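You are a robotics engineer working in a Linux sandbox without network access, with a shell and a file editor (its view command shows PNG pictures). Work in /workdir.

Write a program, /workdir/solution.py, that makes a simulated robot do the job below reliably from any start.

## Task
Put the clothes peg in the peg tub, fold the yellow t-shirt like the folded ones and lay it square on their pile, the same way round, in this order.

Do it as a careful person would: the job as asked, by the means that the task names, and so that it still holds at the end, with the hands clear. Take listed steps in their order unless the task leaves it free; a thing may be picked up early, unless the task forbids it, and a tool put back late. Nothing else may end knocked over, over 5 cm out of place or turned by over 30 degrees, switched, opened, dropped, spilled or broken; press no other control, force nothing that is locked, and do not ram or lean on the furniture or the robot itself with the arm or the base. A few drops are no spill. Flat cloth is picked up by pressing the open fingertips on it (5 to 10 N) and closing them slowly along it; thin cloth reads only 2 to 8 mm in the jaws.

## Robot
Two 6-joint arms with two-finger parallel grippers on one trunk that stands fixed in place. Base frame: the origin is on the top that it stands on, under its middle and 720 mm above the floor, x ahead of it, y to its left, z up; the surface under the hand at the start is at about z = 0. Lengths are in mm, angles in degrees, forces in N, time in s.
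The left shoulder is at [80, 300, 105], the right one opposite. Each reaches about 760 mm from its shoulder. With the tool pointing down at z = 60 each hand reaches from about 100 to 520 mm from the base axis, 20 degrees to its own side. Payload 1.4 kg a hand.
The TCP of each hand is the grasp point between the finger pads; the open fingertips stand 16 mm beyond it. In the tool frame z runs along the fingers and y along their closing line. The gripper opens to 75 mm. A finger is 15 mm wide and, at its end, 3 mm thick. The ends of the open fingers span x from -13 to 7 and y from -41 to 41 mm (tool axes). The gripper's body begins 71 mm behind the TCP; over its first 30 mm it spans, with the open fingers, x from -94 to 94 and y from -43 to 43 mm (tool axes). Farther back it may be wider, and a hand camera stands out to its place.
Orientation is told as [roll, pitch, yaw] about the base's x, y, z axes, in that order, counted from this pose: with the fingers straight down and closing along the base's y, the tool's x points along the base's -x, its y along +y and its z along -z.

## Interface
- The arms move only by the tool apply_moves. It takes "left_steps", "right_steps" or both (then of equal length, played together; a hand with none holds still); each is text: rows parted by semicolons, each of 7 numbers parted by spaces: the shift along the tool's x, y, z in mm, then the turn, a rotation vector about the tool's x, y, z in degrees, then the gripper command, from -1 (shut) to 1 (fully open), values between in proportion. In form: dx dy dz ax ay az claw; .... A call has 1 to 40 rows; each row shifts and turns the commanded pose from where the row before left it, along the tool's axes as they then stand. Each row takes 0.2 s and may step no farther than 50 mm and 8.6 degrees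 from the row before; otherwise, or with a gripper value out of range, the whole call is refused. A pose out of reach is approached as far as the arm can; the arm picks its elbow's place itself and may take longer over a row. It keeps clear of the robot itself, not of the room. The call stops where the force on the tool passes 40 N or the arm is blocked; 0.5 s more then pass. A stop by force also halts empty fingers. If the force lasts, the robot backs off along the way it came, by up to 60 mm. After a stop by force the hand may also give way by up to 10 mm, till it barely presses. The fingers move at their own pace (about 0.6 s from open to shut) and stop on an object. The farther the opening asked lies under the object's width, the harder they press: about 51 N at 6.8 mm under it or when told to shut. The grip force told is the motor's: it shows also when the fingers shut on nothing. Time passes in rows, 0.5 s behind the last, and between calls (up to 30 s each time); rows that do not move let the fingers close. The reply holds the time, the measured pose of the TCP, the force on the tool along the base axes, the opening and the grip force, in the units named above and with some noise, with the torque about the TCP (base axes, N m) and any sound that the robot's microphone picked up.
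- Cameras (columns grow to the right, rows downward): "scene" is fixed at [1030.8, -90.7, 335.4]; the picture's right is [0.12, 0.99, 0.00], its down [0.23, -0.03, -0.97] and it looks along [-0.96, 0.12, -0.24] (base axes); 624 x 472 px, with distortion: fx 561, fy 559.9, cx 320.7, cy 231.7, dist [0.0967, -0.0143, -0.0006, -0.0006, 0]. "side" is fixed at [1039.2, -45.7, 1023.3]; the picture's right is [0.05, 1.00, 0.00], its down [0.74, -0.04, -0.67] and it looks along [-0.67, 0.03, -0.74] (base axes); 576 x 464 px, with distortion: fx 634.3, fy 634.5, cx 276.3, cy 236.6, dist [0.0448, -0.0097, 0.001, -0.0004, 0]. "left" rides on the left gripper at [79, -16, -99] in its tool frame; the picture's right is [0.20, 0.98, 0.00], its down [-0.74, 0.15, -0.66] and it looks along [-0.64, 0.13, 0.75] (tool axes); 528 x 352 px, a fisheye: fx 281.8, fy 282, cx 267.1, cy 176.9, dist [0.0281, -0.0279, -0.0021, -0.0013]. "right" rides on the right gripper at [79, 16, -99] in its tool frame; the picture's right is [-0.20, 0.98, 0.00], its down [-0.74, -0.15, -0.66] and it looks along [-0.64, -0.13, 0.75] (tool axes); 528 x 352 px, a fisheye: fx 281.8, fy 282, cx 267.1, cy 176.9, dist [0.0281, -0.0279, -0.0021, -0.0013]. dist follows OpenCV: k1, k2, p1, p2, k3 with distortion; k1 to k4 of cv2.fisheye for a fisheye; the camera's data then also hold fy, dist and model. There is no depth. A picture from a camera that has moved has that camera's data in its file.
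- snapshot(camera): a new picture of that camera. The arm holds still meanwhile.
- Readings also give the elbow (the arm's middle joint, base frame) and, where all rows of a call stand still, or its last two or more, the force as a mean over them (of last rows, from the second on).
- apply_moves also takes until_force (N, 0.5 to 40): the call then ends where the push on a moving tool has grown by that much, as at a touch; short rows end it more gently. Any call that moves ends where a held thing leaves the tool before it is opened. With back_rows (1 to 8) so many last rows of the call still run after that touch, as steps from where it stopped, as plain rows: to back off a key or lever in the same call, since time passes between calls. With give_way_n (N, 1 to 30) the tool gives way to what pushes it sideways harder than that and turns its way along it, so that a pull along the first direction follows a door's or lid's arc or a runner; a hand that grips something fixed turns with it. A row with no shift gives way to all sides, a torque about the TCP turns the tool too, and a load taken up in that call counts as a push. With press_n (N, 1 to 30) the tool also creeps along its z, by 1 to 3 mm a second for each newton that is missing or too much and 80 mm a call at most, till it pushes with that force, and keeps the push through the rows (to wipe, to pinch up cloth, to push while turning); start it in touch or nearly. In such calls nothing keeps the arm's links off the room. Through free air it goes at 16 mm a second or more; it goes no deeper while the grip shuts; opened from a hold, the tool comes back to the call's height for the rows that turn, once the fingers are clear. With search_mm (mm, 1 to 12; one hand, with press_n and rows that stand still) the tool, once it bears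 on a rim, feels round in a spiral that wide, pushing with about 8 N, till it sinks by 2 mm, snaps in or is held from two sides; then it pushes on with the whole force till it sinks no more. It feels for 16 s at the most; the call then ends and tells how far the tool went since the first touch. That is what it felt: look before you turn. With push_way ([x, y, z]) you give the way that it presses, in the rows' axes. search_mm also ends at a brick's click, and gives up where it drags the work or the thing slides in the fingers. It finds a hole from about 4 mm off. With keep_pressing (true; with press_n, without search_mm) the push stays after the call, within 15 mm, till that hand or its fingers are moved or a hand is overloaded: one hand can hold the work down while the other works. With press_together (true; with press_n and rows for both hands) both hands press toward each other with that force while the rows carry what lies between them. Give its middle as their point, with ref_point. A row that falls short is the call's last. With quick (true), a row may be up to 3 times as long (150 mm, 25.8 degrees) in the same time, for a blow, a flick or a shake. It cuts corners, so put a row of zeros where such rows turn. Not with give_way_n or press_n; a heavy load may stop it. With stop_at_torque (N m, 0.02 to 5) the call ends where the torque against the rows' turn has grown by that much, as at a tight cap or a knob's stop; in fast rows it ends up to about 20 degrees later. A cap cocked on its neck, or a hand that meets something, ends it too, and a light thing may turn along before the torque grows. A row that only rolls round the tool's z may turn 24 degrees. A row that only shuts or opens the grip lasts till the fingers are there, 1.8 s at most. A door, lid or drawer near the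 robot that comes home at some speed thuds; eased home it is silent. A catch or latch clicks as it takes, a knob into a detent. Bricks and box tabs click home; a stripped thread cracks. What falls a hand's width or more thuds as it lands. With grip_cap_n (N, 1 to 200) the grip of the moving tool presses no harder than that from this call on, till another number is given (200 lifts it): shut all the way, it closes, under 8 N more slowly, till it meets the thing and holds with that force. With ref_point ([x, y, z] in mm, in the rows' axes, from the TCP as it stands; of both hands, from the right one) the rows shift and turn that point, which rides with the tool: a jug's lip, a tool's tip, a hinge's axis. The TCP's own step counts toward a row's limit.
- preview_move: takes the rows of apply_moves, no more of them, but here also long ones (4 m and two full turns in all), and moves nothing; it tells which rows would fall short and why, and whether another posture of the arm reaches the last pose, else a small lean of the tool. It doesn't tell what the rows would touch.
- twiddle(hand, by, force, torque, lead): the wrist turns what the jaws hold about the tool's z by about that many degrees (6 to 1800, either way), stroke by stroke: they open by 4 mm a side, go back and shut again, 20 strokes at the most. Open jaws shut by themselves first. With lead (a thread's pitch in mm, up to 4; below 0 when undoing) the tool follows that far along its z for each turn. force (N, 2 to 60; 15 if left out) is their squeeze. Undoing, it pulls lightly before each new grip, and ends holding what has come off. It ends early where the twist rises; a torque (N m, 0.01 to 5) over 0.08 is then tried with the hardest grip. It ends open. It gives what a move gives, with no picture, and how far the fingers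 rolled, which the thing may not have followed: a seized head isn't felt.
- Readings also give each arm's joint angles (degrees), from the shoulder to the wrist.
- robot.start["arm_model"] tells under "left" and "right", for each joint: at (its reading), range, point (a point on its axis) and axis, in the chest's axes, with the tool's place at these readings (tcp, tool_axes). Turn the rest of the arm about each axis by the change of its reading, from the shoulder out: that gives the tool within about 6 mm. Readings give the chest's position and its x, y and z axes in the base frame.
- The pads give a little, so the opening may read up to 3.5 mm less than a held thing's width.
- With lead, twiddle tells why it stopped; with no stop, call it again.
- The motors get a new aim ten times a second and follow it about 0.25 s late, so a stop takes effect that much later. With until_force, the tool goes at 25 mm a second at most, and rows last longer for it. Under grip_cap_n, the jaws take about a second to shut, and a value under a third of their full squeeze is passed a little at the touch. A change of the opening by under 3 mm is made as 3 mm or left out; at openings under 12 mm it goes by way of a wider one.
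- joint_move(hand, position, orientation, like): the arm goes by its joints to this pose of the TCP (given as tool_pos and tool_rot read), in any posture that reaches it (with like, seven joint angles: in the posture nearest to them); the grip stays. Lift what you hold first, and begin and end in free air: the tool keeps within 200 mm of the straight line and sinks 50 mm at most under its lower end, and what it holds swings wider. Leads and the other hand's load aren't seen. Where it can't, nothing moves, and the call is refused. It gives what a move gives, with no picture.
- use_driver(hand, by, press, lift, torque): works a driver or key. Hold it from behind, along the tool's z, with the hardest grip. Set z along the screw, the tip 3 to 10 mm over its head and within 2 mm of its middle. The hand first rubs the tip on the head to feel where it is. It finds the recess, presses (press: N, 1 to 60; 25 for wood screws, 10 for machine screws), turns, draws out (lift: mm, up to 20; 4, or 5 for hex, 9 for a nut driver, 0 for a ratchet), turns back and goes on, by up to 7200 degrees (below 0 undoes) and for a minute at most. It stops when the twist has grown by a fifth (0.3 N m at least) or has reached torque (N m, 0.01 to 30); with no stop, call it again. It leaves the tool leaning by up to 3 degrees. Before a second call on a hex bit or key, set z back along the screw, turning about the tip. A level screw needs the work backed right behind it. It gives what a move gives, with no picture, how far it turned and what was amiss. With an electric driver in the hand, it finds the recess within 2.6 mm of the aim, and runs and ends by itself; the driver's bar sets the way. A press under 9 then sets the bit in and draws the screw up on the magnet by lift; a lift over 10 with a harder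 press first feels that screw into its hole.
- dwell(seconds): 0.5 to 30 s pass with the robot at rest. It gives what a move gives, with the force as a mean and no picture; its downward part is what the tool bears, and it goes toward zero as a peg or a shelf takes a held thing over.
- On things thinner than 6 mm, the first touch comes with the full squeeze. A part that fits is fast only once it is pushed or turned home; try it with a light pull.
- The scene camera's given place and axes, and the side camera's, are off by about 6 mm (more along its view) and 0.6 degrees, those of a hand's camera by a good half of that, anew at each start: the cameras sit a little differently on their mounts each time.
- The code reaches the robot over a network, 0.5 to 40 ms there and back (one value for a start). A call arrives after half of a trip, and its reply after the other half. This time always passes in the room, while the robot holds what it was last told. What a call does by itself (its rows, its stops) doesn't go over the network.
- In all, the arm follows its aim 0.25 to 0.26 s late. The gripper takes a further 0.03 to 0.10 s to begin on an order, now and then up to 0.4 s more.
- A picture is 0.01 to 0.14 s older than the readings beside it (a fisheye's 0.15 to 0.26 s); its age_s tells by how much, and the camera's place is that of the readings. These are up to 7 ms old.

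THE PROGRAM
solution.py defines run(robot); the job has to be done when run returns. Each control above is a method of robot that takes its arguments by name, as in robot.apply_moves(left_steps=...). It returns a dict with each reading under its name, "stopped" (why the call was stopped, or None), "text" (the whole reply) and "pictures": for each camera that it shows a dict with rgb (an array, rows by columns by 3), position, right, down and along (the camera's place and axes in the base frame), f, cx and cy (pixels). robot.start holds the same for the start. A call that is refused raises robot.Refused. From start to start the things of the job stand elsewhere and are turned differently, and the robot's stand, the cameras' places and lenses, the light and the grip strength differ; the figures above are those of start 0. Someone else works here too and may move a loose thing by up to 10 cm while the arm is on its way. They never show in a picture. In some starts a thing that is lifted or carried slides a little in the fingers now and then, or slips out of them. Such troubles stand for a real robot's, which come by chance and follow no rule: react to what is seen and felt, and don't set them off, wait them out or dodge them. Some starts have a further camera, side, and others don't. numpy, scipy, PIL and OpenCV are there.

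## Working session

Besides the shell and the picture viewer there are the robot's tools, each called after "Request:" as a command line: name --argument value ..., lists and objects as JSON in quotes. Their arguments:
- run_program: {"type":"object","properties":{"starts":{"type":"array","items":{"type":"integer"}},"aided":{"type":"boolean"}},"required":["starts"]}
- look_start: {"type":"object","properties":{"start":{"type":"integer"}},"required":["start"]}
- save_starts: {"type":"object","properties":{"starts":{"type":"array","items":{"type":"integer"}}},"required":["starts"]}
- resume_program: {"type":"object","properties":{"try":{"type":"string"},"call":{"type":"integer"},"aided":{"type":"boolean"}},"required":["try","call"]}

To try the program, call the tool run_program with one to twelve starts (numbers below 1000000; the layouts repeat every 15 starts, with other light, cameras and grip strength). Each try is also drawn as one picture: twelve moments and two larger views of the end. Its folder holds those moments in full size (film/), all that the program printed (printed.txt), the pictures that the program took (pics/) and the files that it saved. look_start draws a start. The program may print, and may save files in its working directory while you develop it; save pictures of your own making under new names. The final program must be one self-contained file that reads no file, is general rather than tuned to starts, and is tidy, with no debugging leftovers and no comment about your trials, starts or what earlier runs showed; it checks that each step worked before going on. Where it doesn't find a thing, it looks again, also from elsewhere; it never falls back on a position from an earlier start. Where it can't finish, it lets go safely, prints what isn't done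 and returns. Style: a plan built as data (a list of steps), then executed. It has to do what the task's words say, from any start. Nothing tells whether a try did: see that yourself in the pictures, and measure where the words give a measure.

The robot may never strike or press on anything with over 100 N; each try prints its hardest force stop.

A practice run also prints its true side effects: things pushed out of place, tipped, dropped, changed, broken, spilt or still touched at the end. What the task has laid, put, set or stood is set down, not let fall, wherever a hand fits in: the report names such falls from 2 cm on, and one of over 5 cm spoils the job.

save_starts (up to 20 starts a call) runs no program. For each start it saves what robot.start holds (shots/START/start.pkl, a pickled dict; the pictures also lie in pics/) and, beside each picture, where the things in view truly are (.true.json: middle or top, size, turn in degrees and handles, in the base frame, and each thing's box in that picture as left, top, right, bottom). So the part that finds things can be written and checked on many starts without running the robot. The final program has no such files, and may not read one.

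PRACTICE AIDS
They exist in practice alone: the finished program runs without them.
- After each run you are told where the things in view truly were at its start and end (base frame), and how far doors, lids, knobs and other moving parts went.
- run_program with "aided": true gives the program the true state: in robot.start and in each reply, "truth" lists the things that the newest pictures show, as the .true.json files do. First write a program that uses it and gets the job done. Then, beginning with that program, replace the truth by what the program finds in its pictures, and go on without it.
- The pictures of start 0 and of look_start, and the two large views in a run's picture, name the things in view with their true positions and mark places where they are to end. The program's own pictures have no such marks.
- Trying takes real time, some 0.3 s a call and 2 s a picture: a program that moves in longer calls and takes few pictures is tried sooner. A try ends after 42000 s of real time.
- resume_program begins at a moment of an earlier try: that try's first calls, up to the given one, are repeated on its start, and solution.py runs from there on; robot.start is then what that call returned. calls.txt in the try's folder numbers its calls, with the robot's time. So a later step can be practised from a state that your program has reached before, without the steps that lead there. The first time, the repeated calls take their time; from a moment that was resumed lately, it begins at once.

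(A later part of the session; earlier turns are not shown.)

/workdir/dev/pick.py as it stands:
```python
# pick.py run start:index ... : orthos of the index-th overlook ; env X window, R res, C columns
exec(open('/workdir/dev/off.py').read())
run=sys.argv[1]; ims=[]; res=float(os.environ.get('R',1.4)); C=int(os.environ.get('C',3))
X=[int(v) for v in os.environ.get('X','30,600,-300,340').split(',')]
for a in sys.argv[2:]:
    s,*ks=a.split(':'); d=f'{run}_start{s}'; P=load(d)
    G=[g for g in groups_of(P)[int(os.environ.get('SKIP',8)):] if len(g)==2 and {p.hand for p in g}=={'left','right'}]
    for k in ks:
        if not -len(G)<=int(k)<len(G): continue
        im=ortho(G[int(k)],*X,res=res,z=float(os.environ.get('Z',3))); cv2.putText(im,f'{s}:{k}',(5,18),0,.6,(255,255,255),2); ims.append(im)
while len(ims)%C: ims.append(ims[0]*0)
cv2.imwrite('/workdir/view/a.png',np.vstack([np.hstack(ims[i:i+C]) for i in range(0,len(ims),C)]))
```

```bash
cd /workdir && grep -n "fetch_hem" -A200 runs/043_start119/log.txt | cut -c1-300 | tail -70; X=30,560,-420,420 R=1.6 C=3 python3 dev/pick.py 043 119:-9:-8:-7:-6:-5:-4:-3:-2:-1
```

```text
101:== fetch_hem
102-[132 1672s 164+1.4] overlook |l [251,66,339] h68 t61 lv-37 F[0,-1,0] op74.9 |r [367,-334,332] h-125 t61 lv33 F[1,0,1] op74.9 T [[524,-22,-101],[520,-330,-80],[199,-417,6],[237,107,10],[120,-145,2]]
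103-[135 1675s 166+2.0] nip |l [491,-2,79]e[1,3,-1] h-7 t27 lv-4 F[-10,8,-5] op40.0 |r [454,-341,79]e[-3,0,3] h-6 t4 lv4 F[-9,2,-3] op40.0
104-[136 1676s 167+0.8] nip |l [490,-2,42]e[0,3,-1] h-7 t27 lv-3 F[-2,3,0] op40.0 |r [455,-340,42]e[-2,1,2] h-6 t4 lv4 F[-4,1,1] op40.0
105-[137 1677s 168+0.7] nip |l [488,-4,17]e[-1,0,-2] h-7 t28 lv-4 F[2,-2,2] op40.0 |r [458,-341,16]e[1,0,0] h-5 t4 lv4 F[2,0,1] op40.0
106-[138 1703s 169+1.8] nip |l [489,-22,5]e[2,0,4] h-8 t28 lv-4 F[5,-3,6] op1.8 |r [456,-330,1]e[-3,-6,2] h-6 t4 lv4 F[0,-3,8] op3.2
107:[139 1742s 172+2.1] fetch_hem |l [373,-4,16]e[1,0,-2] h-8 t18 lv-15 F[5,-3,1] op1.8 |r [339,-327,17]e[1,-1,-1] h-3 t18 lv15 F[2,0,1] op2.9
108:[141 1782s 173+1.8] fetch_hem |l [370,41,94]e[-3,0,-3] h-8 t17 lv-14 F[-3,2,-3] op15.8 |r [341,-371,93]e[2,0,-4] h-3 t18 lv15 F[-1,1,-2] op15.8
109-== fold_corners
110-[143 1785s 175+1.8] overlook |l [253,69,341] h68 t62 lv-38 F[0,-1,0] op74.9 |r [361,-334,330] h-125 t61 lv33 F[0,-2,0] op74.9 T [[479,4,13],[453,-330,14],[199,-417,6],[245,107,10],[127,-143,2]]
111-[146 1789s 177+2.1] nip |l [460,-2,81]e[0,-4,2] h-7 t20 lv-4 F[9,-6,3] op40.0 |r [429,-336,79]e[1,-2,2] h-6 t4 lv4 F[6,-2,3] op40.0
112-[147 1789s 178+0.8] nip |l [458,0,36]e[-1,-1,-6] h-7 t20 lv-4 F[10,-6,2] op40.0 |r [430,-335,41]e[2,-1,1] h-5 t4 lv4 F[-1,0,1] op40.0
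113-[148 1790s 179+0.7] nip |l [461,4,21]e[1,2,2] h-7 t20 lv-4 F[5,-4,2] op40.0 |r [427,-333,17]e[-1,0,1] h-5 t4 lv4 F[2,0,1] op40.0
114-[149 1814s 180+1.7] nip |l [456,-11,4]e[-1,5,3] h-7 t20 lv-4 F[-4,4,4] op2.9 |r [426,-320,1]e[-3,-4,3] h-6 t4 lv4 F[0,-3,9] op2.9
115-[150 1853s 183+2.4] fold_inward |l [412,-132,23]e[-2,1,3] h-6 t24 lv-4 F[7,-8,2] op1.8 |r [406,-236,16]e[1,-1,-1] h-5 t0 lv-0 F[2,-1,3] op2.9
116-[151 1891s 185+2.0] fold_inward |l [416,-134,68]e[1,0,-9] h-6 t29 lv-8 F[-7,9,-4] op23.8 |r [404,-233,73]e[0,1,-2] h-5 t1 lv-0 F[-6,-2,-4] op23.8
117-== fold_sleeves
118-[152 1893s 186+1.7] overlook |l [247,69,339] h68 t62 lv-38 F[-4,-2,-5] op74.5 |r [365,-329,331] h-125 t61 lv33 F[0,-3,2] op74.9 T [[433,-149,27],[420,-214,12],[199,-417,6],[245,107,10],[127,-143,2]]
119-[155 1896s 188+1.8] nip |l [295,74,79]e[-3,1,2] h-30 t4 lv-4 F[6,-5,3] op39.6
120-[156 1897s 189+0.7] nip |l [294,71,42]e[-4,-1,3] h-30 t5 lv-5 F[2,-1,2] op39.6
121-[157 1898s 190+0.8] nip |l [296,73,17]e[-2,0,1] h-30 t4 lv-4 F[-1,-1,4] op39.6
122-[158 1932s 192+1.7] nip |l [292,66,2]e[3,9,3] h-30 t4 lv-4 F[-1,4,9] op3.6
123-[159 2003s 195+3.2] fold_inward |l [262,-176,26]e[1,2,3] h19 t6 lv-6 F[-7,15,-3] op3.2
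124-[160 2057s 197+1.9] fold_inward |l [278,-232,70]e[-2,-1,-11] h20 t23 lv-23 F[-2,4,-3] op14.0
125-[161 2068s 198+1.6] overlook |l [257,74,337] h69 t62 lv-38 F[1,-1,0] op74.9 |r [366,-331,330] h-125 t61 lv33 F[-2,0,0] op74.9 T [[427,-159,21],[420,-213,12],[197,-414,6],[222,-214,9],[129,-137,2]]
126-[164 2072s 200+2.1] nip |r [254,-398,78]e[0,1,2] h19 t4 lv4 F[4,-1,2] op40.0
127-[165 2072s 201+0.8] nip |r [255,-398,41]e[0,0,2] h19 t4 lv4 F[1,0,2] op40.0
128-[166 2073s 202+0.7] nip |r [255,-399,17]e[0,0,0] h20 t4 lv4 F[4,-2,2] op40.0
129-[167 2099s 204+1.8] nip |r [251,-387,3]e[3,-6,5] h20 t4 lv4 F[1,-4,10] op2.9
130-[168 2204s 207+3.5] fold_inward |r [269,-130,24]e[1,-3,1] h-30 t22 lv-22 F[-4,-4,-1] op2.9
131-[169 2269s 209+2.0] fold_inward |r [295,-76,76]e[-1,3,-5] h-31 t13 lv-12 F[-1,-1,-2] op13.7
132-== fold_in_half
133-[170 2282s 211+1.7] overlook |l [252,71,338] h69 t62 lv-37 F[3,1,1] op74.9 |r [363,-334,332] h-124 t61 lv33 F[0,-3,2] op74.9 T [[427,-160,21],[422,-207,9],[274,-126,34],[229,-209,8],[128,-147,2]]
134-[173 2287s 213+2.1] nip |l [460,-99,79]e[0,-2,-3] h-11 t34 lv-9 F[9,-10,3] op46.8 |r [448,-270,82]e[5,2,2] h-5 t11 lv11 F[8,-2,2] op47.2
135-[174 2288s 214+0.8] nip |l [458,-100,43]e[-2,-3,-3] h-11 t34 lv-9 F[9,-10,3] op46.8 |r [448,-272,45]e[5,0,2] h-6 t11 lv11 F[7,0,2] op47.2
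136-[175 2296s 214+0.7] nip |l [459,-93,18]e[-1,3,-4] h-11 t34 lv-9 F[6,-9,2] op46.8 |r [443,-271,18]e[-1,1,-2] h-5 t11 lv11 F[2,0,2] op47.2
137-[176 2354s 216+1.8] nip |l [460,-114,7]e[2,4,5] h-11 t34 lv-9 F[-5,7,3] op3.2 |r [437,-258,2]e[-8,-8,3] h-6 t10 lv10 F[-1,-3,7] op3.2
138-[177 2411s 219+2.4] fold_in_half |l [611,-121,39]e[-4,2,0] h-28 t54 lv-15 F[-13,8,-1] op3.2 |r [598,-280,36]e[-1,0,-3] h14 t40 lv13 F[-8,2,-1] op2.9
139-[179 2571s 223+4.2] fold_in_half |l [205,-79,28]e[-1,2,4] h-151 t37 lv32 F[2,-2,3] op3.2 |r [193,-238,25]e[2,-1,1] h94 t33 lv0 F[-1,-1,2] op2.2
140-[181 2609s 225+2.2] fold_in_half |l [250,-22,148]e[-1,2,-2] h-116 t18 lv14 F[-4,7,-6] op22.3 |r [237,-300,146]e[11,1,-4] h104 t16 lv-11 F[-2,2,-4] op22.0
141-== turn_over
142-variant ('right', 170)
143-[183 2613s 228+2.6] overlook |l [253,72,337] h68 t62 lv-38 F[1,-1,0] op74.9 |r [366,-330,330] h-125 t61 lv33 F[-2,1,-4] op74.9 T [[195,-68,8],[173,-260,5],[312,-132,22],[272,-214,6],[171,-149,2]]
144-pack [287,-160] -6 [224,242] out [-18,14] badge False
145-[186 2618s 230+2.0] turn_over |l [262,486,394] h40 t61 lv-0 F[0,-2,-9] op74.9
146-[188 2621s 231+1.8] nip |r [276,-262,83]e[-1,2,1] h-6 t14 lv14 F[1,-1,3] op56.2
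147-[189 2622s 232+0.8] nip |r [276,-263,43]e[-1,1,-2] h-6 t14 lv14 F[3,0,1] op56.2
148-[190 2630s 233+0.7] nip |r [276,-265,22]e[0,0,0] h-6 t14 lv14 F[1,1,2] op56.2
149-[191 2683s 235+1.8] nip |r [273,-243,6]e[-6,-4,7] h-6 t14 lv14 F[-3,-4,13] op8.3
150-[192 2807s 239+4.1] turn_over |r [302,37,26]e[0,-2,-4] h-7 t11 lv-10 F[-3,-4,1] op4.0
151-[194 2867s 241+2.2] turn_over |r [306,86,96]e[0,2,-4] h-6 t10 lv3 F[6,10,3] op20.2
152-== lay_on_pile
153-[196 2869s 243+2.2] overlook |l [250,73,338] h69 t62 lv-37 F[1,-1,0] op74.9 |r [361,-329,330] h-125 t61 lv33 F[1,2,-1] op74.5 T [[193,-61,2],[267,-19,28],[310,-105,25],[244,-148,29],[173,-144,2]]
154-pack [261,-67] 33 [239,170] out [-48,35] badge False
155-[199 2874s 246+2.3] nip |l [231,2,87]e[-2,-3,5] h33 t14 lv-14 F[2,-3,3] op56.2
156-[200 2875s 246+0.8] nip |l [229,4,48]e[-4,0,3] h33 t14 lv-14 F[0,0,3] op56.2
157-[201 2884s 247+0.7] nip |l [232,5,21]e[-1,0,-1] h33 t14 lv-14 F[-3,1,-1] op56.2
158-[202 2938s 249+1.7] nip |l [250,-14,3]e[3,3,4] h33 t14 lv-14 F[-5,6,11] op4.7
159-[203 3091s 253+4.4] lay_on_pile |l [337,288,87]e[-2,-2,0] h5 t20 lv-20 F[-4,-3,0] op4.7
160-[205 3133s 255+2.0] lay_on_pile |l [341,336,151]e[4,1,-2] h1 t21 lv-19 F[-2,-2,-4] op19.4
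161-== look
162-[207 3135s 257+2.0] view |l [363,184,264] h-129 t39 lv24 F[-1,4,-6] op74.9 T [[200,147,16],[342,280,81],[329,64,29],[272,36,32],[218,-26,2]]
163-[209 3137s 258+1.2] view |l [351,132,274] h-156 t38 lv7 F[-1,2,-2] op74.9 T [[200,147,16],[342,280,81],[329,64,29],[272,36,32],[218,-26,2]]
164-[211 3141s 261+2.8] overlook |l [253,70,337] h68 t62 lv-37 F[3,0,3] op74.9 |r [364,-331,330] h-125 t61 lv33 F[-1,1,-1] op74.5 T [[200,147,16],[342,280,81],[329,64,29],[272,36,32],[218,-26,2]]
165-end {'centre': [319.0, 111.0, 38.0], 'corners': [[280.0, 286.0, 69.0], [204.0, -59.0, 2.0], [413.0, 90.0, 20.0], [386.0, 308.0, 83.0]], 'top_z': 107.0, 'own_corners': [[200.0, 147.0, 16.0], [342.0, 280.0, 81.0], [329.0, 64.0, 29.0], [272.0, 36.0, 32.0]], 'lies_open': 0.32, 'neck': [218.0, -26.0,
```

View /workdir/view/a.png

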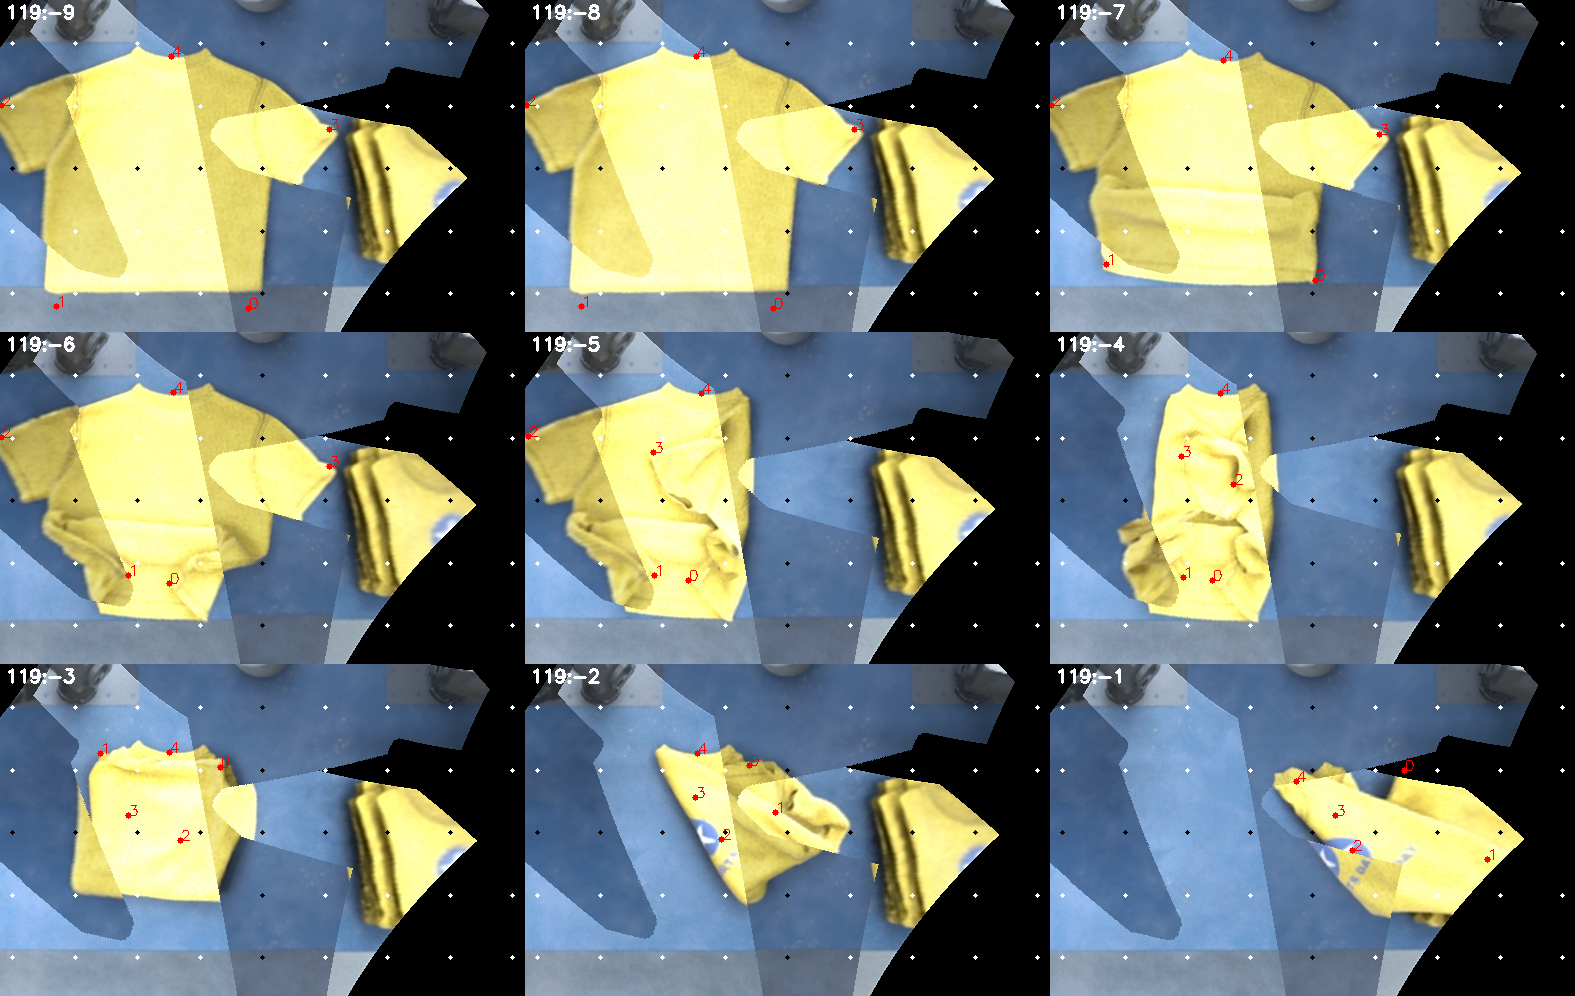

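```bash
cd /workdir && ls runs | tr '\n' ' '; echo; ls runs/043_start119/pics | grep -v json | tail -22 | tr '\n' ' '; ls runs/043_start119/film; ls dev/old dev/old/*/ | head -80
```

```text
002_start14 003_start15 004_start15 005_start15 006_start15 007_start11 007_start15 007_start8 008_start15 009_start12 009_start15 009_start18 010_start18 011_start12 011_start15 011_start18 012_start14 013_start12 013_start15 014_start12 014_start15 014_start22 015_start12 015_start15 016_start12 017_start12 018_start12 019_start12 020_start12 021_start12 022_start12 023_start12 024_start12 025_start12 026_start12 027_start12 028_start12 029_start12 030_start12 031_start12 032_start12 033_start12 034_start12 035_start30 035_start31 035_start32 035_start33 035_start34 035_start35 035_start36 035_start37 035_start38 035_start39 035_start40 035_start44 036_start45 036_start51 036_start52 036_start55 037_start45 037_start51 037_start52 037_start55 038_start45 038_start46 038_start47 038_start51 038_start52 038_start54 038_start55 038_start59 039_start45 039_start46 039_start47 039_start48 039_start50 039_start52 039_start54 039_start55 039_start58 039_start59 040_start60 040_start61 040_start62 040_start64 040_start66 040_start67 040_start69 040_start70 040_start72 040_start74 041_start75 041_start76 041_start77 041_start81 041_start82 041_start85 041_start87 041_start89 042_start100 042_start102 042_start104 042_start90 042_start91 042_start92 042_start93 042_start94 042_start95 042_start96 042_start97 042_start98 043_start105 043_start106 043_start107 043_start108 043_start109 043_start110 043_start111 043_start112 043_start113 043_start115 043_start118 043_start119 
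180_right.png 189_left.png 190_right.png 199_left.png 200_right.png 207_side.png 209_side.png 211_side.png 213_left.png 214_right.png 216_side.png 223_side.png 225_side.png 227_left.png 228_right.png 235_side.png 237_side.png 239_left.png 241_left.png 244_left.png 245_right.png 246_side.png 00_0s.png
01_17s.png
02_42s.png
03_60s.png
04_77s.png
05_99s.png
06_120s.png
07_141s.png
08_166s.png
09_195s.png
10_231s.png
11_261s.png
dev/old:
ba1.py
ba2.py
e1.py
e10.py
e11.py
e12.py
e13.py
e2.py
e3.py
e4.py
e5.py
e6.py
e7.py
e8.py
e9.py
fit1.py
fit2.py
g_spread1.py
g_spread2.py
lib0.py
lib1.py
lib2.py
lib3.py
lib4.py
poses.py
poses2.py
src1
src2

dev/old/src1/:
a_geo.py
b_hands.py
c_calib.py
d_vision.py

dev/old/src2/:
a_geo.py
b_hands.py
c_calib.py
d_vision.py
e_shirt.py
f_job.py
g_spread.py
h_fold.py
i_pile.py
```

```bash
cd /workdir && cat dev/src/a_geo.py dev/src/b_hands.py
```

```text
"""Put the clothes peg in its tub, then fold the yellow t-shirt and lay it on the pile."""
import re
from dataclasses import dataclass, replace
from itertools import permutations

import cv2
import numpy as np
from scipy import ndimage, optimize
from scipy.spatial import cKDTree
from scipy.spatial.transform import Rotation

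HANDS = ("left", "right")
DOWN = np.diag([-1.0, 1.0, -1.0])  # tool axes with the fingers down, closing along y
TIP = np.array([-3.0, 0.0, 16.0])  # middle of the fingertips in the tool frame
OPEN = 75.0
BEHIND = -70.0  # the elbows stay ahead of this
MARGIN = 3.0  # degrees that the joints keep from their limits


class Trouble(Exception):
    """A step did not work."""


# ---------------------------------------------------------------- geometry

def unit(degrees):
    return np.array([np.cos(np.radians(degrees)), np.sin(np.radians(degrees))])


def bearing(v):
    return float(np.degrees(np.arctan2(v[1], v[0])))


def wrap(degrees, period=360.0):
    return (degrees + period / 2) % period - period / 2


def norm(v):
    return float(np.linalg.norm(v))


def turn(axis, degrees):
    return Rotation.from_rotvec(np.radians(degrees) * np.asarray(axis, float)).as_matrix()


def turn_z(degrees):
    return turn([0, 0, 1], degrees)


def rotation_vector(matrix):
    return Rotation.from_matrix(matrix).as_rotvec()


def cross_matrix(v):
    return np.cross(np.eye(3), np.asarray(v)[..., None, :])


def at_height(xy, z):
    return np.array([xy[0], xy[1], z], float)


def tool_axes(heading, tilt=0.0, lean=0.0, roll=0.0):
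    """Jaws that close across `heading`, their fingers swung toward it by `tilt` and to its left by `lean`."""
    angles = np.stack(np.broadcast_arrays(heading, -np.asarray(tilt), lean), -1)
    return Rotation.from_euler("ZYX", angles, degrees=True).as_matrix() @ DOWN @ turn_z(roll)


def dip(tool, opening):
    """How far the lowest corner of the fingertips lies under their middle."""
    return 7 * abs(tool[2, 0]) + (opening / 2 + 2) * abs(tool[2, 1])


def swung(tool, toward, degrees):
    """The tool with its fingers swung toward a bearing."""
    return turn(at_height(unit(toward - 90), 0), degrees) @ tool


@dataclass
class Box:
    """A rectangle on a level; its first size runs along its heading."""
    middle: np.ndarray
    heading: float
    size: np.ndarray
    top: float = 0.0

    @property
    def axes(self):
        return np.array([unit(self.heading), unit(self.heading + 90)])

    def point(self, along, across):
        return self.middle + np.stack(np.broadcast_arrays(along, across), -1) @ self.axes

    def local(self, xy):
        return (np.asarray(xy)[..., :2] - self.middle) @ self.axes.T

    def corners(self, grow=0.0):
        return self.point(*(np.array([[-1, -1], [1, -1], [1, 1], [-1, 1]]) * (self.size / 2 + grow)).T)

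    def outside(self, xy):
        """How far points lie outside; below zero they are inside."""
        beyond = np.abs(self.local(xy)) - self.size / 2
        return np.linalg.norm(np.maximum(beyond, 0), axis=-1) + np.minimum(beyond.max(-1), 0)

    def facing(self, heading, period=90):
        """The same rectangle, with the heading nearest to the given one."""
        turned = heading + wrap(self.heading - heading, period)
        swapped = round((turned - self.heading) / 90) % 2
        return replace(self, heading=turned, size=self.size[::-1] if swapped else self.size)

    @classmethod
    def round(cls, points, top=0.0):
        """The smallest rectangle round some points, headed along its longer side."""
        middle, size, heading = cv2.minAreaRect(np.float32(points))
        box = cls(np.array(middle), heading, np.array(size), top)
        return box.facing(heading + 90 * (size[1] > size[0]))


class Picture:
    """A picture with its camera's place, axes and lens."""

    def __init__(self, data):
        self.rgb = np.asarray(data["rgb"])
        self.position = np.array(data["position"], float)
        self.axes = np.array([data["right"], data["down"], data["along"]], float)
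        self.focal = np.array([data["f"], data.get("fy", data["f"])])
        self.centre = np.array([data["cx"], data["cy"]])
        self.dist = np.r_[data.get("dist", []), np.zeros(5)][:4]

    def correct(self, error):
        self.position = self.position + error[:3]
        self.axes = self.axes @ Rotation.from_rotvec(error[3:]).as_matrix().T

    def stretch(self, angle):
        return 1 + np.polyval(np.r_[self.dist[::-1], 0], angle * angle)

    def project(self, points):
        d = (np.asarray(points, float) - self.position) @ self.axes.T
        radius = np.hypot(d[..., 0], d[..., 1]) + 1e-9
        angle = np.arctan2(radius, d[..., 2])
        pixels = d[..., :2] * (angle * self.stretch(angle) / radius)[..., None] * self.focal + self.centre
        pixels[angle > 1.08] = -100
        return pixels

    def rays(self, pixels):
        xy = (np.asarray(pixels, float) - self.centre) / self.focal
        radius = angle = np.linalg.norm(xy, axis=-1) + 1e-9
        for _ in range(8):
            angle = radius / self.stretch(angle)
        local = np.concatenate([xy * (np.sin(angle) / radius)[..., None], np.cos(angle)[..., None]], -1)
        return local @ self.axes

    def on_level(self, pixels, z):
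        rays = self.rays(pixels)
        return (self.position + rays * ((z - self.position[2]) / rays[..., 2:]))[..., :2]


# ---------------------------------------------------------------- the arms

class Arm:
    """Kinematics of one arm, and the error between its readings and its true pose."""

    # Spread of the errors: joint zeros, joint sag, base shift and lean, camera mount.
    SPREAD = np.r_[0.01, 0.012, 0.015, 0.04, 0.04, 0.04, 0.0015, 0.001, 0.005, 0.008,
                   4.0, 2.5, 4.0, 0.007, 0.015, 4.0, 4.0, 4.0, 0.004, 0.004, 0.004]
    STIFFNESS = 1000 * np.array([100, 100, 100, 28, 15, 15])  # N mm per radian
    USUAL = np.r_[0, 0.005, 0, 0.012, 0, 0, 0.002, 0.0004, 0.009, 0.02, 0, 0, 0, 0, -0.012, np.zeros(6)]

    def __init__(self, model, chest):
        used = [i for i, axis in enumerate(model["axis"]) if norm(axis) > 0.5]
        self.used = used
        self.at = np.array(model["at"])[used]
        self.range = np.array(model["range"])[used]
        self.points = np.array(model["point"])[used] + chest
        self.axes = np.array([np.array(model["axis"][i]) / norm(model["axis"][i]) for i in used])
        self.tcp = np.array(model["tcp"]) + chest
        self.tool = Rotation.from_matrix(np.array(model["tool_axes"]).T).as_matrix()
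        self.base = self.points[0, :2]
        self.sign = np.sign(self.axes[0, 2])
        shoulder, elbow, wrist, swivel, roll = self.points[1:]
        centre = roll + self.axes[5] * ((swivel - roll) @ self.axes[5])
        self.shoulder = np.array([norm(shoulder[:2] - self.base), shoulder[2]])
        self.links = norm(elbow - shoulder), norm(wrist - elbow), norm(centre - wrist)
        self.crook = np.degrees(np.arccos((wrist - elbow)[2] / self.links[1])) - self.at[1] - self.at[2]
        self.hand = self.tool.T @ (self.tcp - centre)
        self.roll_sign = np.sign(self.axes[5] @ self.tool[:, 2])
        self.errors = self.USUAL.copy()
        # The maker's setting cancels the errors' shift, though not their turn, in the middle of the working space.
        self.cancelled = np.zeros((6, len(self.SPREAD)))
        middle = at_height(self.base + [300, 0], 60)
        usual = self.error_basis(self.inverse(middle, DOWN)[0], middle, False)
        self.cancelled[[0, 2]] = usual[[0, 2]]
        self.cancelled[:, 10:13] = 0

    def azimuth(self, xy):
        return bearing(np.asarray(xy)[:2] - self.base)

    def radius(self, xy):
        return norm(np.asarray(xy)[:2] - self.base)

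    def forward(self, joints):
        """TCP, tool axes, joint points and joint axes at these readings."""
        rotation, shift, points, axes = np.eye(3), np.zeros(3), [], []
        for point, axis, angle in zip(self.points, self.axes, np.asarray(joints) - self.at):
            points.append(rotation @ point + shift)
            axes.append(rotation @ axis)
            step = turn(axis, angle)
            shift = rotation @ (point - step @ point) + shift
            rotation = rotation @ step
        return rotation @ self.tcp + shift, rotation @ self.tool, np.array(points), np.array(axes)

    def inverse(self, tcp, tool):
        """Joint readings for poses, and by how many degrees they keep in range and the elbow off the wall behind."""
        centre = tcp - tool @ self.hand - at_height(self.base, 0)
        azimuth = np.arctan2(centre[..., 1], centre[..., 0])
        cos, sin = np.cos(azimuth)[..., None], np.sin(azimuth)[..., None]
        out, left, up = tool[..., 0, :] * cos + tool[..., 1, :] * sin, tool[..., 1, :] * cos - tool[..., 0, :] * sin, tool[..., 2, :]
        pitch = np.arctan2(out[..., 2], up[..., 2]) % (2 * np.pi)
        level = out * np.cos(pitch)[..., None] - up * np.sin(pitch)[..., None]
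        roll = np.arctan2(-level[..., 1], level[..., 0])
        upper, fore, wrist = self.links
        reach = np.hypot(centre[..., 0], centre[..., 1]) - wrist * np.sin(pitch) - self.shoulder[0]
        rise = centre[..., 2] - wrist * np.cos(pitch) - self.shoulder[1]
        cosine = (reach ** 2 + rise ** 2 - upper ** 2 - fore ** 2) / (2 * upper * fore)
        bend = np.arccos(np.clip(cosine, -1, 1))
        lift = np.arctan2(reach, rise) - np.arctan2(fore * np.sin(bend), upper + fore * np.cos(bend))
        elbow = self.base[0] + (self.shoulder[0] + upper * np.sin(lift)) * np.cos(azimuth)
        joints = np.stack([self.sign * azimuth, lift, bend, pitch - lift - bend,
                           -self.sign * np.arcsin(np.clip(left[..., 2], -1, 1)), self.sign * roll], -1)
        joints = np.degrees(joints) + [0, 0, -self.crook, self.crook, 90, 0]
        margin = np.minimum(joints - self.range[:, 0], self.range[:, 1] - joints).min(-1)
        return joints, np.min([margin, 200 * (0.995 - cosine), (elbow - BEHIND) / 4, 115 - np.degrees(abs(azimuth)),
                               (np.hypot(centre[..., 0], centre[..., 1]) - 45) / 4], 0)

    def yielding(self, joints, point, force):
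        """How far the soft joints let a point on the tool shift and turn under a force."""
        _, _, points, axes = self.forward(joints)
        shifts = np.cross(axes, point - points)
        angles = shifts @ force / self.STIFFNESS
        return np.r_[angles @ shifts, angles @ axes]

    def error_basis(self, joints, point, camera):
        """How each error shifts and turns a point that rides on the tool."""
        tcp, tool, points, axes = self.forward(joints)
        by_joint = np.vstack([np.cross(axes, point - points).T, axes.T])
        parts = [(points[1] + points[2]) / 2, (points[2] + points[3]) / 2, *points[3:], tcp - 90 * tool[:, 2]]
        weights = np.array([10, 7, 3.5, 3.5, 3.5, 6]) / 1000
        torques = [sum(w * np.cross(part - points[j], [0, 0, -1]) @ axes[j]
                       for w, part, link in zip(weights, parts, (1, 2, 2, 3, 4, 5)) if link >= j)
                   for j in range(1, 5)]
        by_base = np.block([[np.eye(3), -cross_matrix(point - at_height(self.base, 0))], [np.zeros((3, 3)), np.eye(3)]])
        by_mount = np.kron(np.eye(2), tool) * camera
        by_sag = by_joint[:, 1:5] * (np.array(torques) - [5, 5, 0.5, 0])
        return np.hstack([by_joint, by_sag, by_base[:, :5], by_mount]) - self.cancelled

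    def error(self, joints, point, camera=False):
        return self.error_basis(joints, point, camera) @ self.errors

    def true_pose(self, tcp, tool):
        error = self.error(self.inverse(tcp, tool)[0], tcp)
        return tcp + error[:3], Rotation.from_rotvec(error[3:]).as_matrix() @ tool

    def read_pose(self, tcp, tool):
        """What the readings show when the tool truly has this pose."""
        pose = tcp, tool
        for _ in range(2):
            error = self.error(self.inverse(*pose)[0], pose[0])
            pose = tcp - error[:3], Rotation.from_rotvec(-error[3:]).as_matrix() @ tool
        return pose

    def within_reach(self, tcp, tool):
        """The pose, rolled, leaned and if need be shifted outward or inward no more than the joints ask for."""
        roll = self.inverse(tcp, tool)[0][5]
        tool = tool @ turn_z(self.roll_sign * (np.clip(roll, *(self.range[5] + [MARGIN + 1, -MARGIN - 1])) - roll))
        if self.inverse(tcp, tool)[1] > MARGIN:
            return tcp, tool
        outward = at_height(unit(self.azimuth(tcp)), 0)
        leans = np.r_[-60:61:2.0]
        tools = Rotation.from_rotvec(np.radians(leans)[:, None] * np.cross(outward, [0, 0, 1])).as_matrix() @ tool
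        for shifts in np.zeros(1), np.r_[-150:250:5.0]:
            places = tcp + shifts[:, None, None] * outward
            margins = self.inverse(places, np.broadcast_to(tools, (len(shifts), *tools.shape)))[1]
            cost = np.abs(leans) + 5 * np.abs(shifts)[:, None] + 1000 * np.maximum(MARGIN - margins, 0)
            if margins.max() > MARGIN:
                break
        shift, lean = np.unravel_index(cost.argmin(), cost.shape)
        return places[shift, 0], tools[lean]

    def blend(self, start, end, share):
        """A pose part of the way along a straight line, turned as the wrist can follow."""
        def split(tcp, tool):
            local = turn_z(-self.azimuth(tcp)) @ tool
            axis = np.cross([0, 0, -1], local[:, 2])
            swing = axis * np.arctan2(norm(axis), -local[2, 2]) / (norm(axis) + 1e-12)
            rest = Rotation.from_rotvec(-swing).as_matrix() @ local @ DOWN
            return np.r_[swing, bearing(rest[:, 0])]
        tcp = start[0] + (end[0] - start[0]) * share
        mix = split(*start) * (1 - share) + split(*end) * share
        tool = turn_z(self.azimuth(tcp)) @ Rotation.from_rotvec(mix[:3]).as_matrix() @ turn_z(mix[3]) @ DOWN
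        return self.within_reach(tcp, tool)


@dataclass
class Way:
    """A waypoint: where the fingertips and the tool's axes truly are to be, or else joint readings."""
    tip: object = None
    tool: object = None
    opening: float = None
    joints: object = None
    press: float = 0.0  # N, downward
    rows: int = 1


def way(xy, z, heading, tilt=0.0, lean=0.0, roll=0.0, **more):
    return Way(at_height(xy, z), tool_axes(heading, tilt, lean, roll), **more)


def split_rows(rows, parts):
    """The same motion, with each row cut into so many equal parts."""
    return np.array([np.r_[Rotation.from_rotvec(-row[3:] * k / n, degrees=True).apply(row[:3]), row[3:]] / n
                     for row, n in zip(rows, parts) for k in range(n)])


class Hands:
    """Moves both hands through waypoints and takes pictures with their cameras."""

    def __init__(self, robot):
        self.robot = robot
        self.reading = dict(robot.start)
        chest = np.array(robot.start["chest position"])
        self.arms = {h: Arm(robot.start["arm_model"][h], chest) for h in HANDS}
        self.command = {h: self.read(h) for h in HANDS}
        self.settled = {h: 1 for h in HANDS}
        self.mounts = {h: self.mount(h, Picture(robot.start["pictures"][h])) for h in HANDS}
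        self.lag = {h: np.zeros(6) for h in HANDS}
        self.aperture = {h: OPEN for h in HANDS}

    def read(self, hand):
        angles = Rotation.from_euler("xyz", self.reading[hand + "_tool_rot"], degrees=True)
        return np.array(self.reading[hand + "_tool_pos"], float), angles.as_matrix() @ DOWN

    def mount(self, hand, picture):
        """The camera's place and axes in the tool frame."""
        tcp, tool = self.read(hand)
        return (picture.position - tcp) @ tool, picture.axes @ tool

    def joints(self, hand):
        return np.array(self.reading[hand + "_joint angles"])[self.arms[hand].used]

    def pose(self, hand):
        return self.arms[hand].true_pose(*self.read(hand))

    def tip(self, hand):
        tcp, tool = self.pose(hand)
        return tcp + tool @ TIP

    def heading(self, hand):
        """The heading of the closing line, counted from the arm's azimuth so as not to wrap."""
        tcp, tool = self.pose(hand)
        azimuth = self.arms[hand].azimuth(tcp)
        return azimuth + wrap(bearing(tool[:, 1]) - 90 - azimuth)

    def opening(self, hand):
        return self.reading[hand + "_opening"]

    def shifted(self, hand, shift, **more):
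        """A waypoint beside the hand's present place."""
        return Way(self.tip(hand) + shift, self.pose(hand)[1], **more)

    def aloft(self, hand, xy, z, heading, **more):
        """A waypoint with the fingers swung outward as far as suits the height."""
        swing = np.interp(z, [40, 220, 400, 480, 600], [0, 28, 62, 80, 95])
        return Way(at_height(xy, z), swung(tool_axes(heading), self.arms[hand].azimuth(xy), swing), **more)

    def target(self, hand, way, fine):
        """The pose to command for a waypoint."""
        arm = self.arms[hand]
        if way.joints is not None:
            return arm.forward(way.joints)[:2]
        tip, tool = way.tip, way.tool
        tcp, leaned = arm.within_reach(tip - tool @ TIP, tool)
        tcp, tool = arm.read_pose(tcp + (tool - leaned) @ TIP, leaned)
        extra = self.lag[hand] * fine
        if way.press:
            joints = arm.inverse(tcp, tool)[0]
            give = arm.yielding(joints, tip, [0, 0, -way.press])
            extra = extra + np.r_[give[:3] + np.cross(give[3:], tcp - tip), give[3:]]
        return arm.within_reach(tcp + extra[:3], Rotation.from_rotvec(extra[3:]).as_matrix() @ tool)

    def stretch(self, hand, start, end, way, count):
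        """The rows that lead from one pose to the next."""
        arm = self.arms[hand]
        first, last = arm.inverse(*start)[0], arm.inverse(*end)[0]
        poses = [arm.blend(start, end, share) if way.joints is None else arm.forward(first + (last - first) * share)
                 for share in np.arange(1, count) / count]
        poses = [start, *poses, end]
        return np.array([np.r_[a[1].T @ (b[0] - a[0]), np.degrees(rotation_vector(a[1].T @ b[1]))]
                         for a, b in zip(poses, poses[1:])])

    def move(self, ways, speed=230.0, rest=0, fine=False, touching=False, **options):
        """Plays the waypoints of one or both hands together; tells whether they got through.

        With `fine` the hands also make up for the lag that their last free move left."""
        for _ in range(4):
            rows, marks = self.rows(ways, speed, fine, options.get("quick"))
            for hand in ways:
                rows[hand] += [[0.0] * 6 + [self.aperture[hand]]] * rest
            ended = self.play(rows, options)
            for hand in ways:
                self.take_stock(hand, ended is None, fine or touching, touching)
            if ended is None:
                return True
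            done = int(np.searchsorted(marks, ended, "right"))
            if self.reading["stopped"] or done == len(marks):
                return not self.reading["stopped"]
            ways = {hand: listed[done:] for hand, listed in ways.items()}
        return False

    def rows(self, ways, speed, fine, quick):
        """Each hand's rows for the waypoints, and the number of the row that ends each waypoint."""
        limits = (148.0, 25.5) if quick else (49.5, 8.5)
        rows, counts = {h: [] for h in ways}, []
        for together in zip(*ways.values()):
            ends, count = {}, max(way.rows for way in together)
            for hand, way in zip(ways, together):
                ends[hand] = self.command[hand]
                if way.tip is not None or way.joints is not None:
                    ends[hand] = self.target(hand, way, fine)
                count = max(count, int(np.ceil(norm(ends[hand][0] - self.command[hand][0]) / (speed * 0.2))))
            for _ in range(3):
                steps = {h: self.stretch(h, self.command[h], ends[h], way, count) for h, way in zip(ways, together)}
                excess = np.max([np.linalg.norm(s.reshape(-1, 2, 3), axis=2) / limits for s in steps.values()], (0, 2))
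                if excess.max() <= 1:
                    break
                count = max(count + 1, int(np.ceil(excess.sum())))
            steps = {h: split_rows(s, np.maximum(np.int32(np.ceil(excess)), 1)) for h, s in steps.items()}
            count = max(map(len, steps.values()))
            counts.append(count)
            for hand, way in zip(ways, together):
                before = self.aperture[hand]
                self.aperture[hand] = before if way.opening is None else way.opening
                openings = np.linspace(before, self.aperture[hand], count + 1)[1:]
                rows[hand] += np.c_[steps[hand], openings if way.rows > 1 else [openings[-1]] * count].tolist()
                self.command[hand] = ends[hand]
        return rows, np.cumsum(counts)

    def play(self, rows, options):
        """Sends the rows; gives the number of the row that ended them early, if one did."""
        for first in range(0, max(map(len, rows.values())), 40):
            steps = {hand + "_steps": "; ".join(
                " ".join(f"{v:.3f}" for v in [*row[:6], -1 if row[6] < 11 else 2 * row[6] / OPEN - 1])
                for row in listed[first:first + 40]) for hand, listed in rows.items()}
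            self.reading = self.robot.apply_moves(**steps, **options)
            short = re.search(r"out of reach.*?rows? (\d+)", self.reading["text"])
            if short or self.reading["stopped"]:
                return first + (int(short[1]) if short else 0)
        return None

    def take_stock(self, hand, through, biased, touching):
        """Keeps track of the commanded pose, which the robot doesn't tell, and of the hand's lag behind it."""
        tcp, tool = self.read(hand)
        if not through:
            self.command[hand], self.settled[hand], self.lag[hand] = (tcp, tool), 1, np.zeros(6)
            return
        command_tcp, command_tool = self.command[hand]
        lag = np.r_[command_tcp - tcp, rotation_vector(command_tool @ tool.T)]
        if not biased:
            self.settled[hand] += 1
            drift = lag / self.settled[hand]
            self.command[hand] = command_tcp - drift[:3], Rotation.from_rotvec(-drift[3:]).as_matrix() @ command_tool
            lag = lag - drift
        if not touching:
            self.lag[hand] = lag

    def vantage(self, hand, spot, height, table, offset=(0.0, 0.0)):
        """Joint readings that put the camera over a spot, with the spot clear of the fingers in its picture."""
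        arm, (position, axes) = self.arms[hand], self.mounts[hand]
        eye = at_height(spot[:2] + np.asarray(offset), spot[2] + height)
        gaze = (spot - eye) / norm(spot - eye)
        aim = [0, -0.3, 1] if self.opening(hand) > 50 else [-0.55, -0.25, 1]
        tool = Rotation.align_vectors([gaze], [aim @ axes])[0]
        tools = (Rotation.from_rotvec(np.radians(np.r_[0:360:6])[:, None] * gaze) * tool).as_matrix()
        tcps = eye - tools @ position
        joints, margin = arm.inverse(tcps, tools)
        wrists = tcps - tools @ arm.hand
        to_wall = np.min([table.size[1] / 2 - table.local(points)[:, 1] for points in (tcps, wrists)], 0)
        cost = np.abs(joints - self.joints(hand)).max(1) + 50 * np.maximum(MARGIN + 5 - margin, 0) + 5 * np.maximum(150 - to_wall, 0)
        best = cost.argmin()
        return arm.inverse(*arm.within_reach(tcps[best], tools[best]))[0]

    def picture(self, hand):
        """A picture of a hand's camera, with the camera where it truly is."""
        picture = Picture(self.robot.snapshot(camera=hand)["pictures"][hand])
        picture.joints, picture.hand = self.joints(hand), hand
        picture.correct(self.arms[hand].error(picture.joints, picture.position, camera=True))
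        picture.free = clear_of_fingers(picture, *self.pose(hand), self.opening(hand))
        return picture


def clear_of_fingers(picture, tcp, tool, opening):
    """The pixels that the camera's own gripper doesn't hide."""
    finger = np.array([[8, 0, 16], [-13, 0, 16], [8, 4, 16], [-13, 4, 16], [9, 22, -66], [-30, -4, -58], [-30, 22, -66]])
    parts = [(finger + [0, opening / 2, 0]) * [1, side, 1] for side in (1, -1)]
    hidden = np.zeros(picture.rgb.shape[:2], np.uint8)
    for part in parts:
        pixels = picture.project(tcp + part @ tool.T)
        cv2.fillConvexPoly(hidden, cv2.convexHull(np.int32(pixels[pixels[:, 0] > -50])), 1)
    height, width = hidden.shape
    hidden[int(0.83 * height):, int(0.15 * width):int(0.85 * width)] = 1
    return cv2.dilate(hidden, cv2.getStructuringElement(cv2.MORPH_ELLIPSE, (17, 17))) == 0
```

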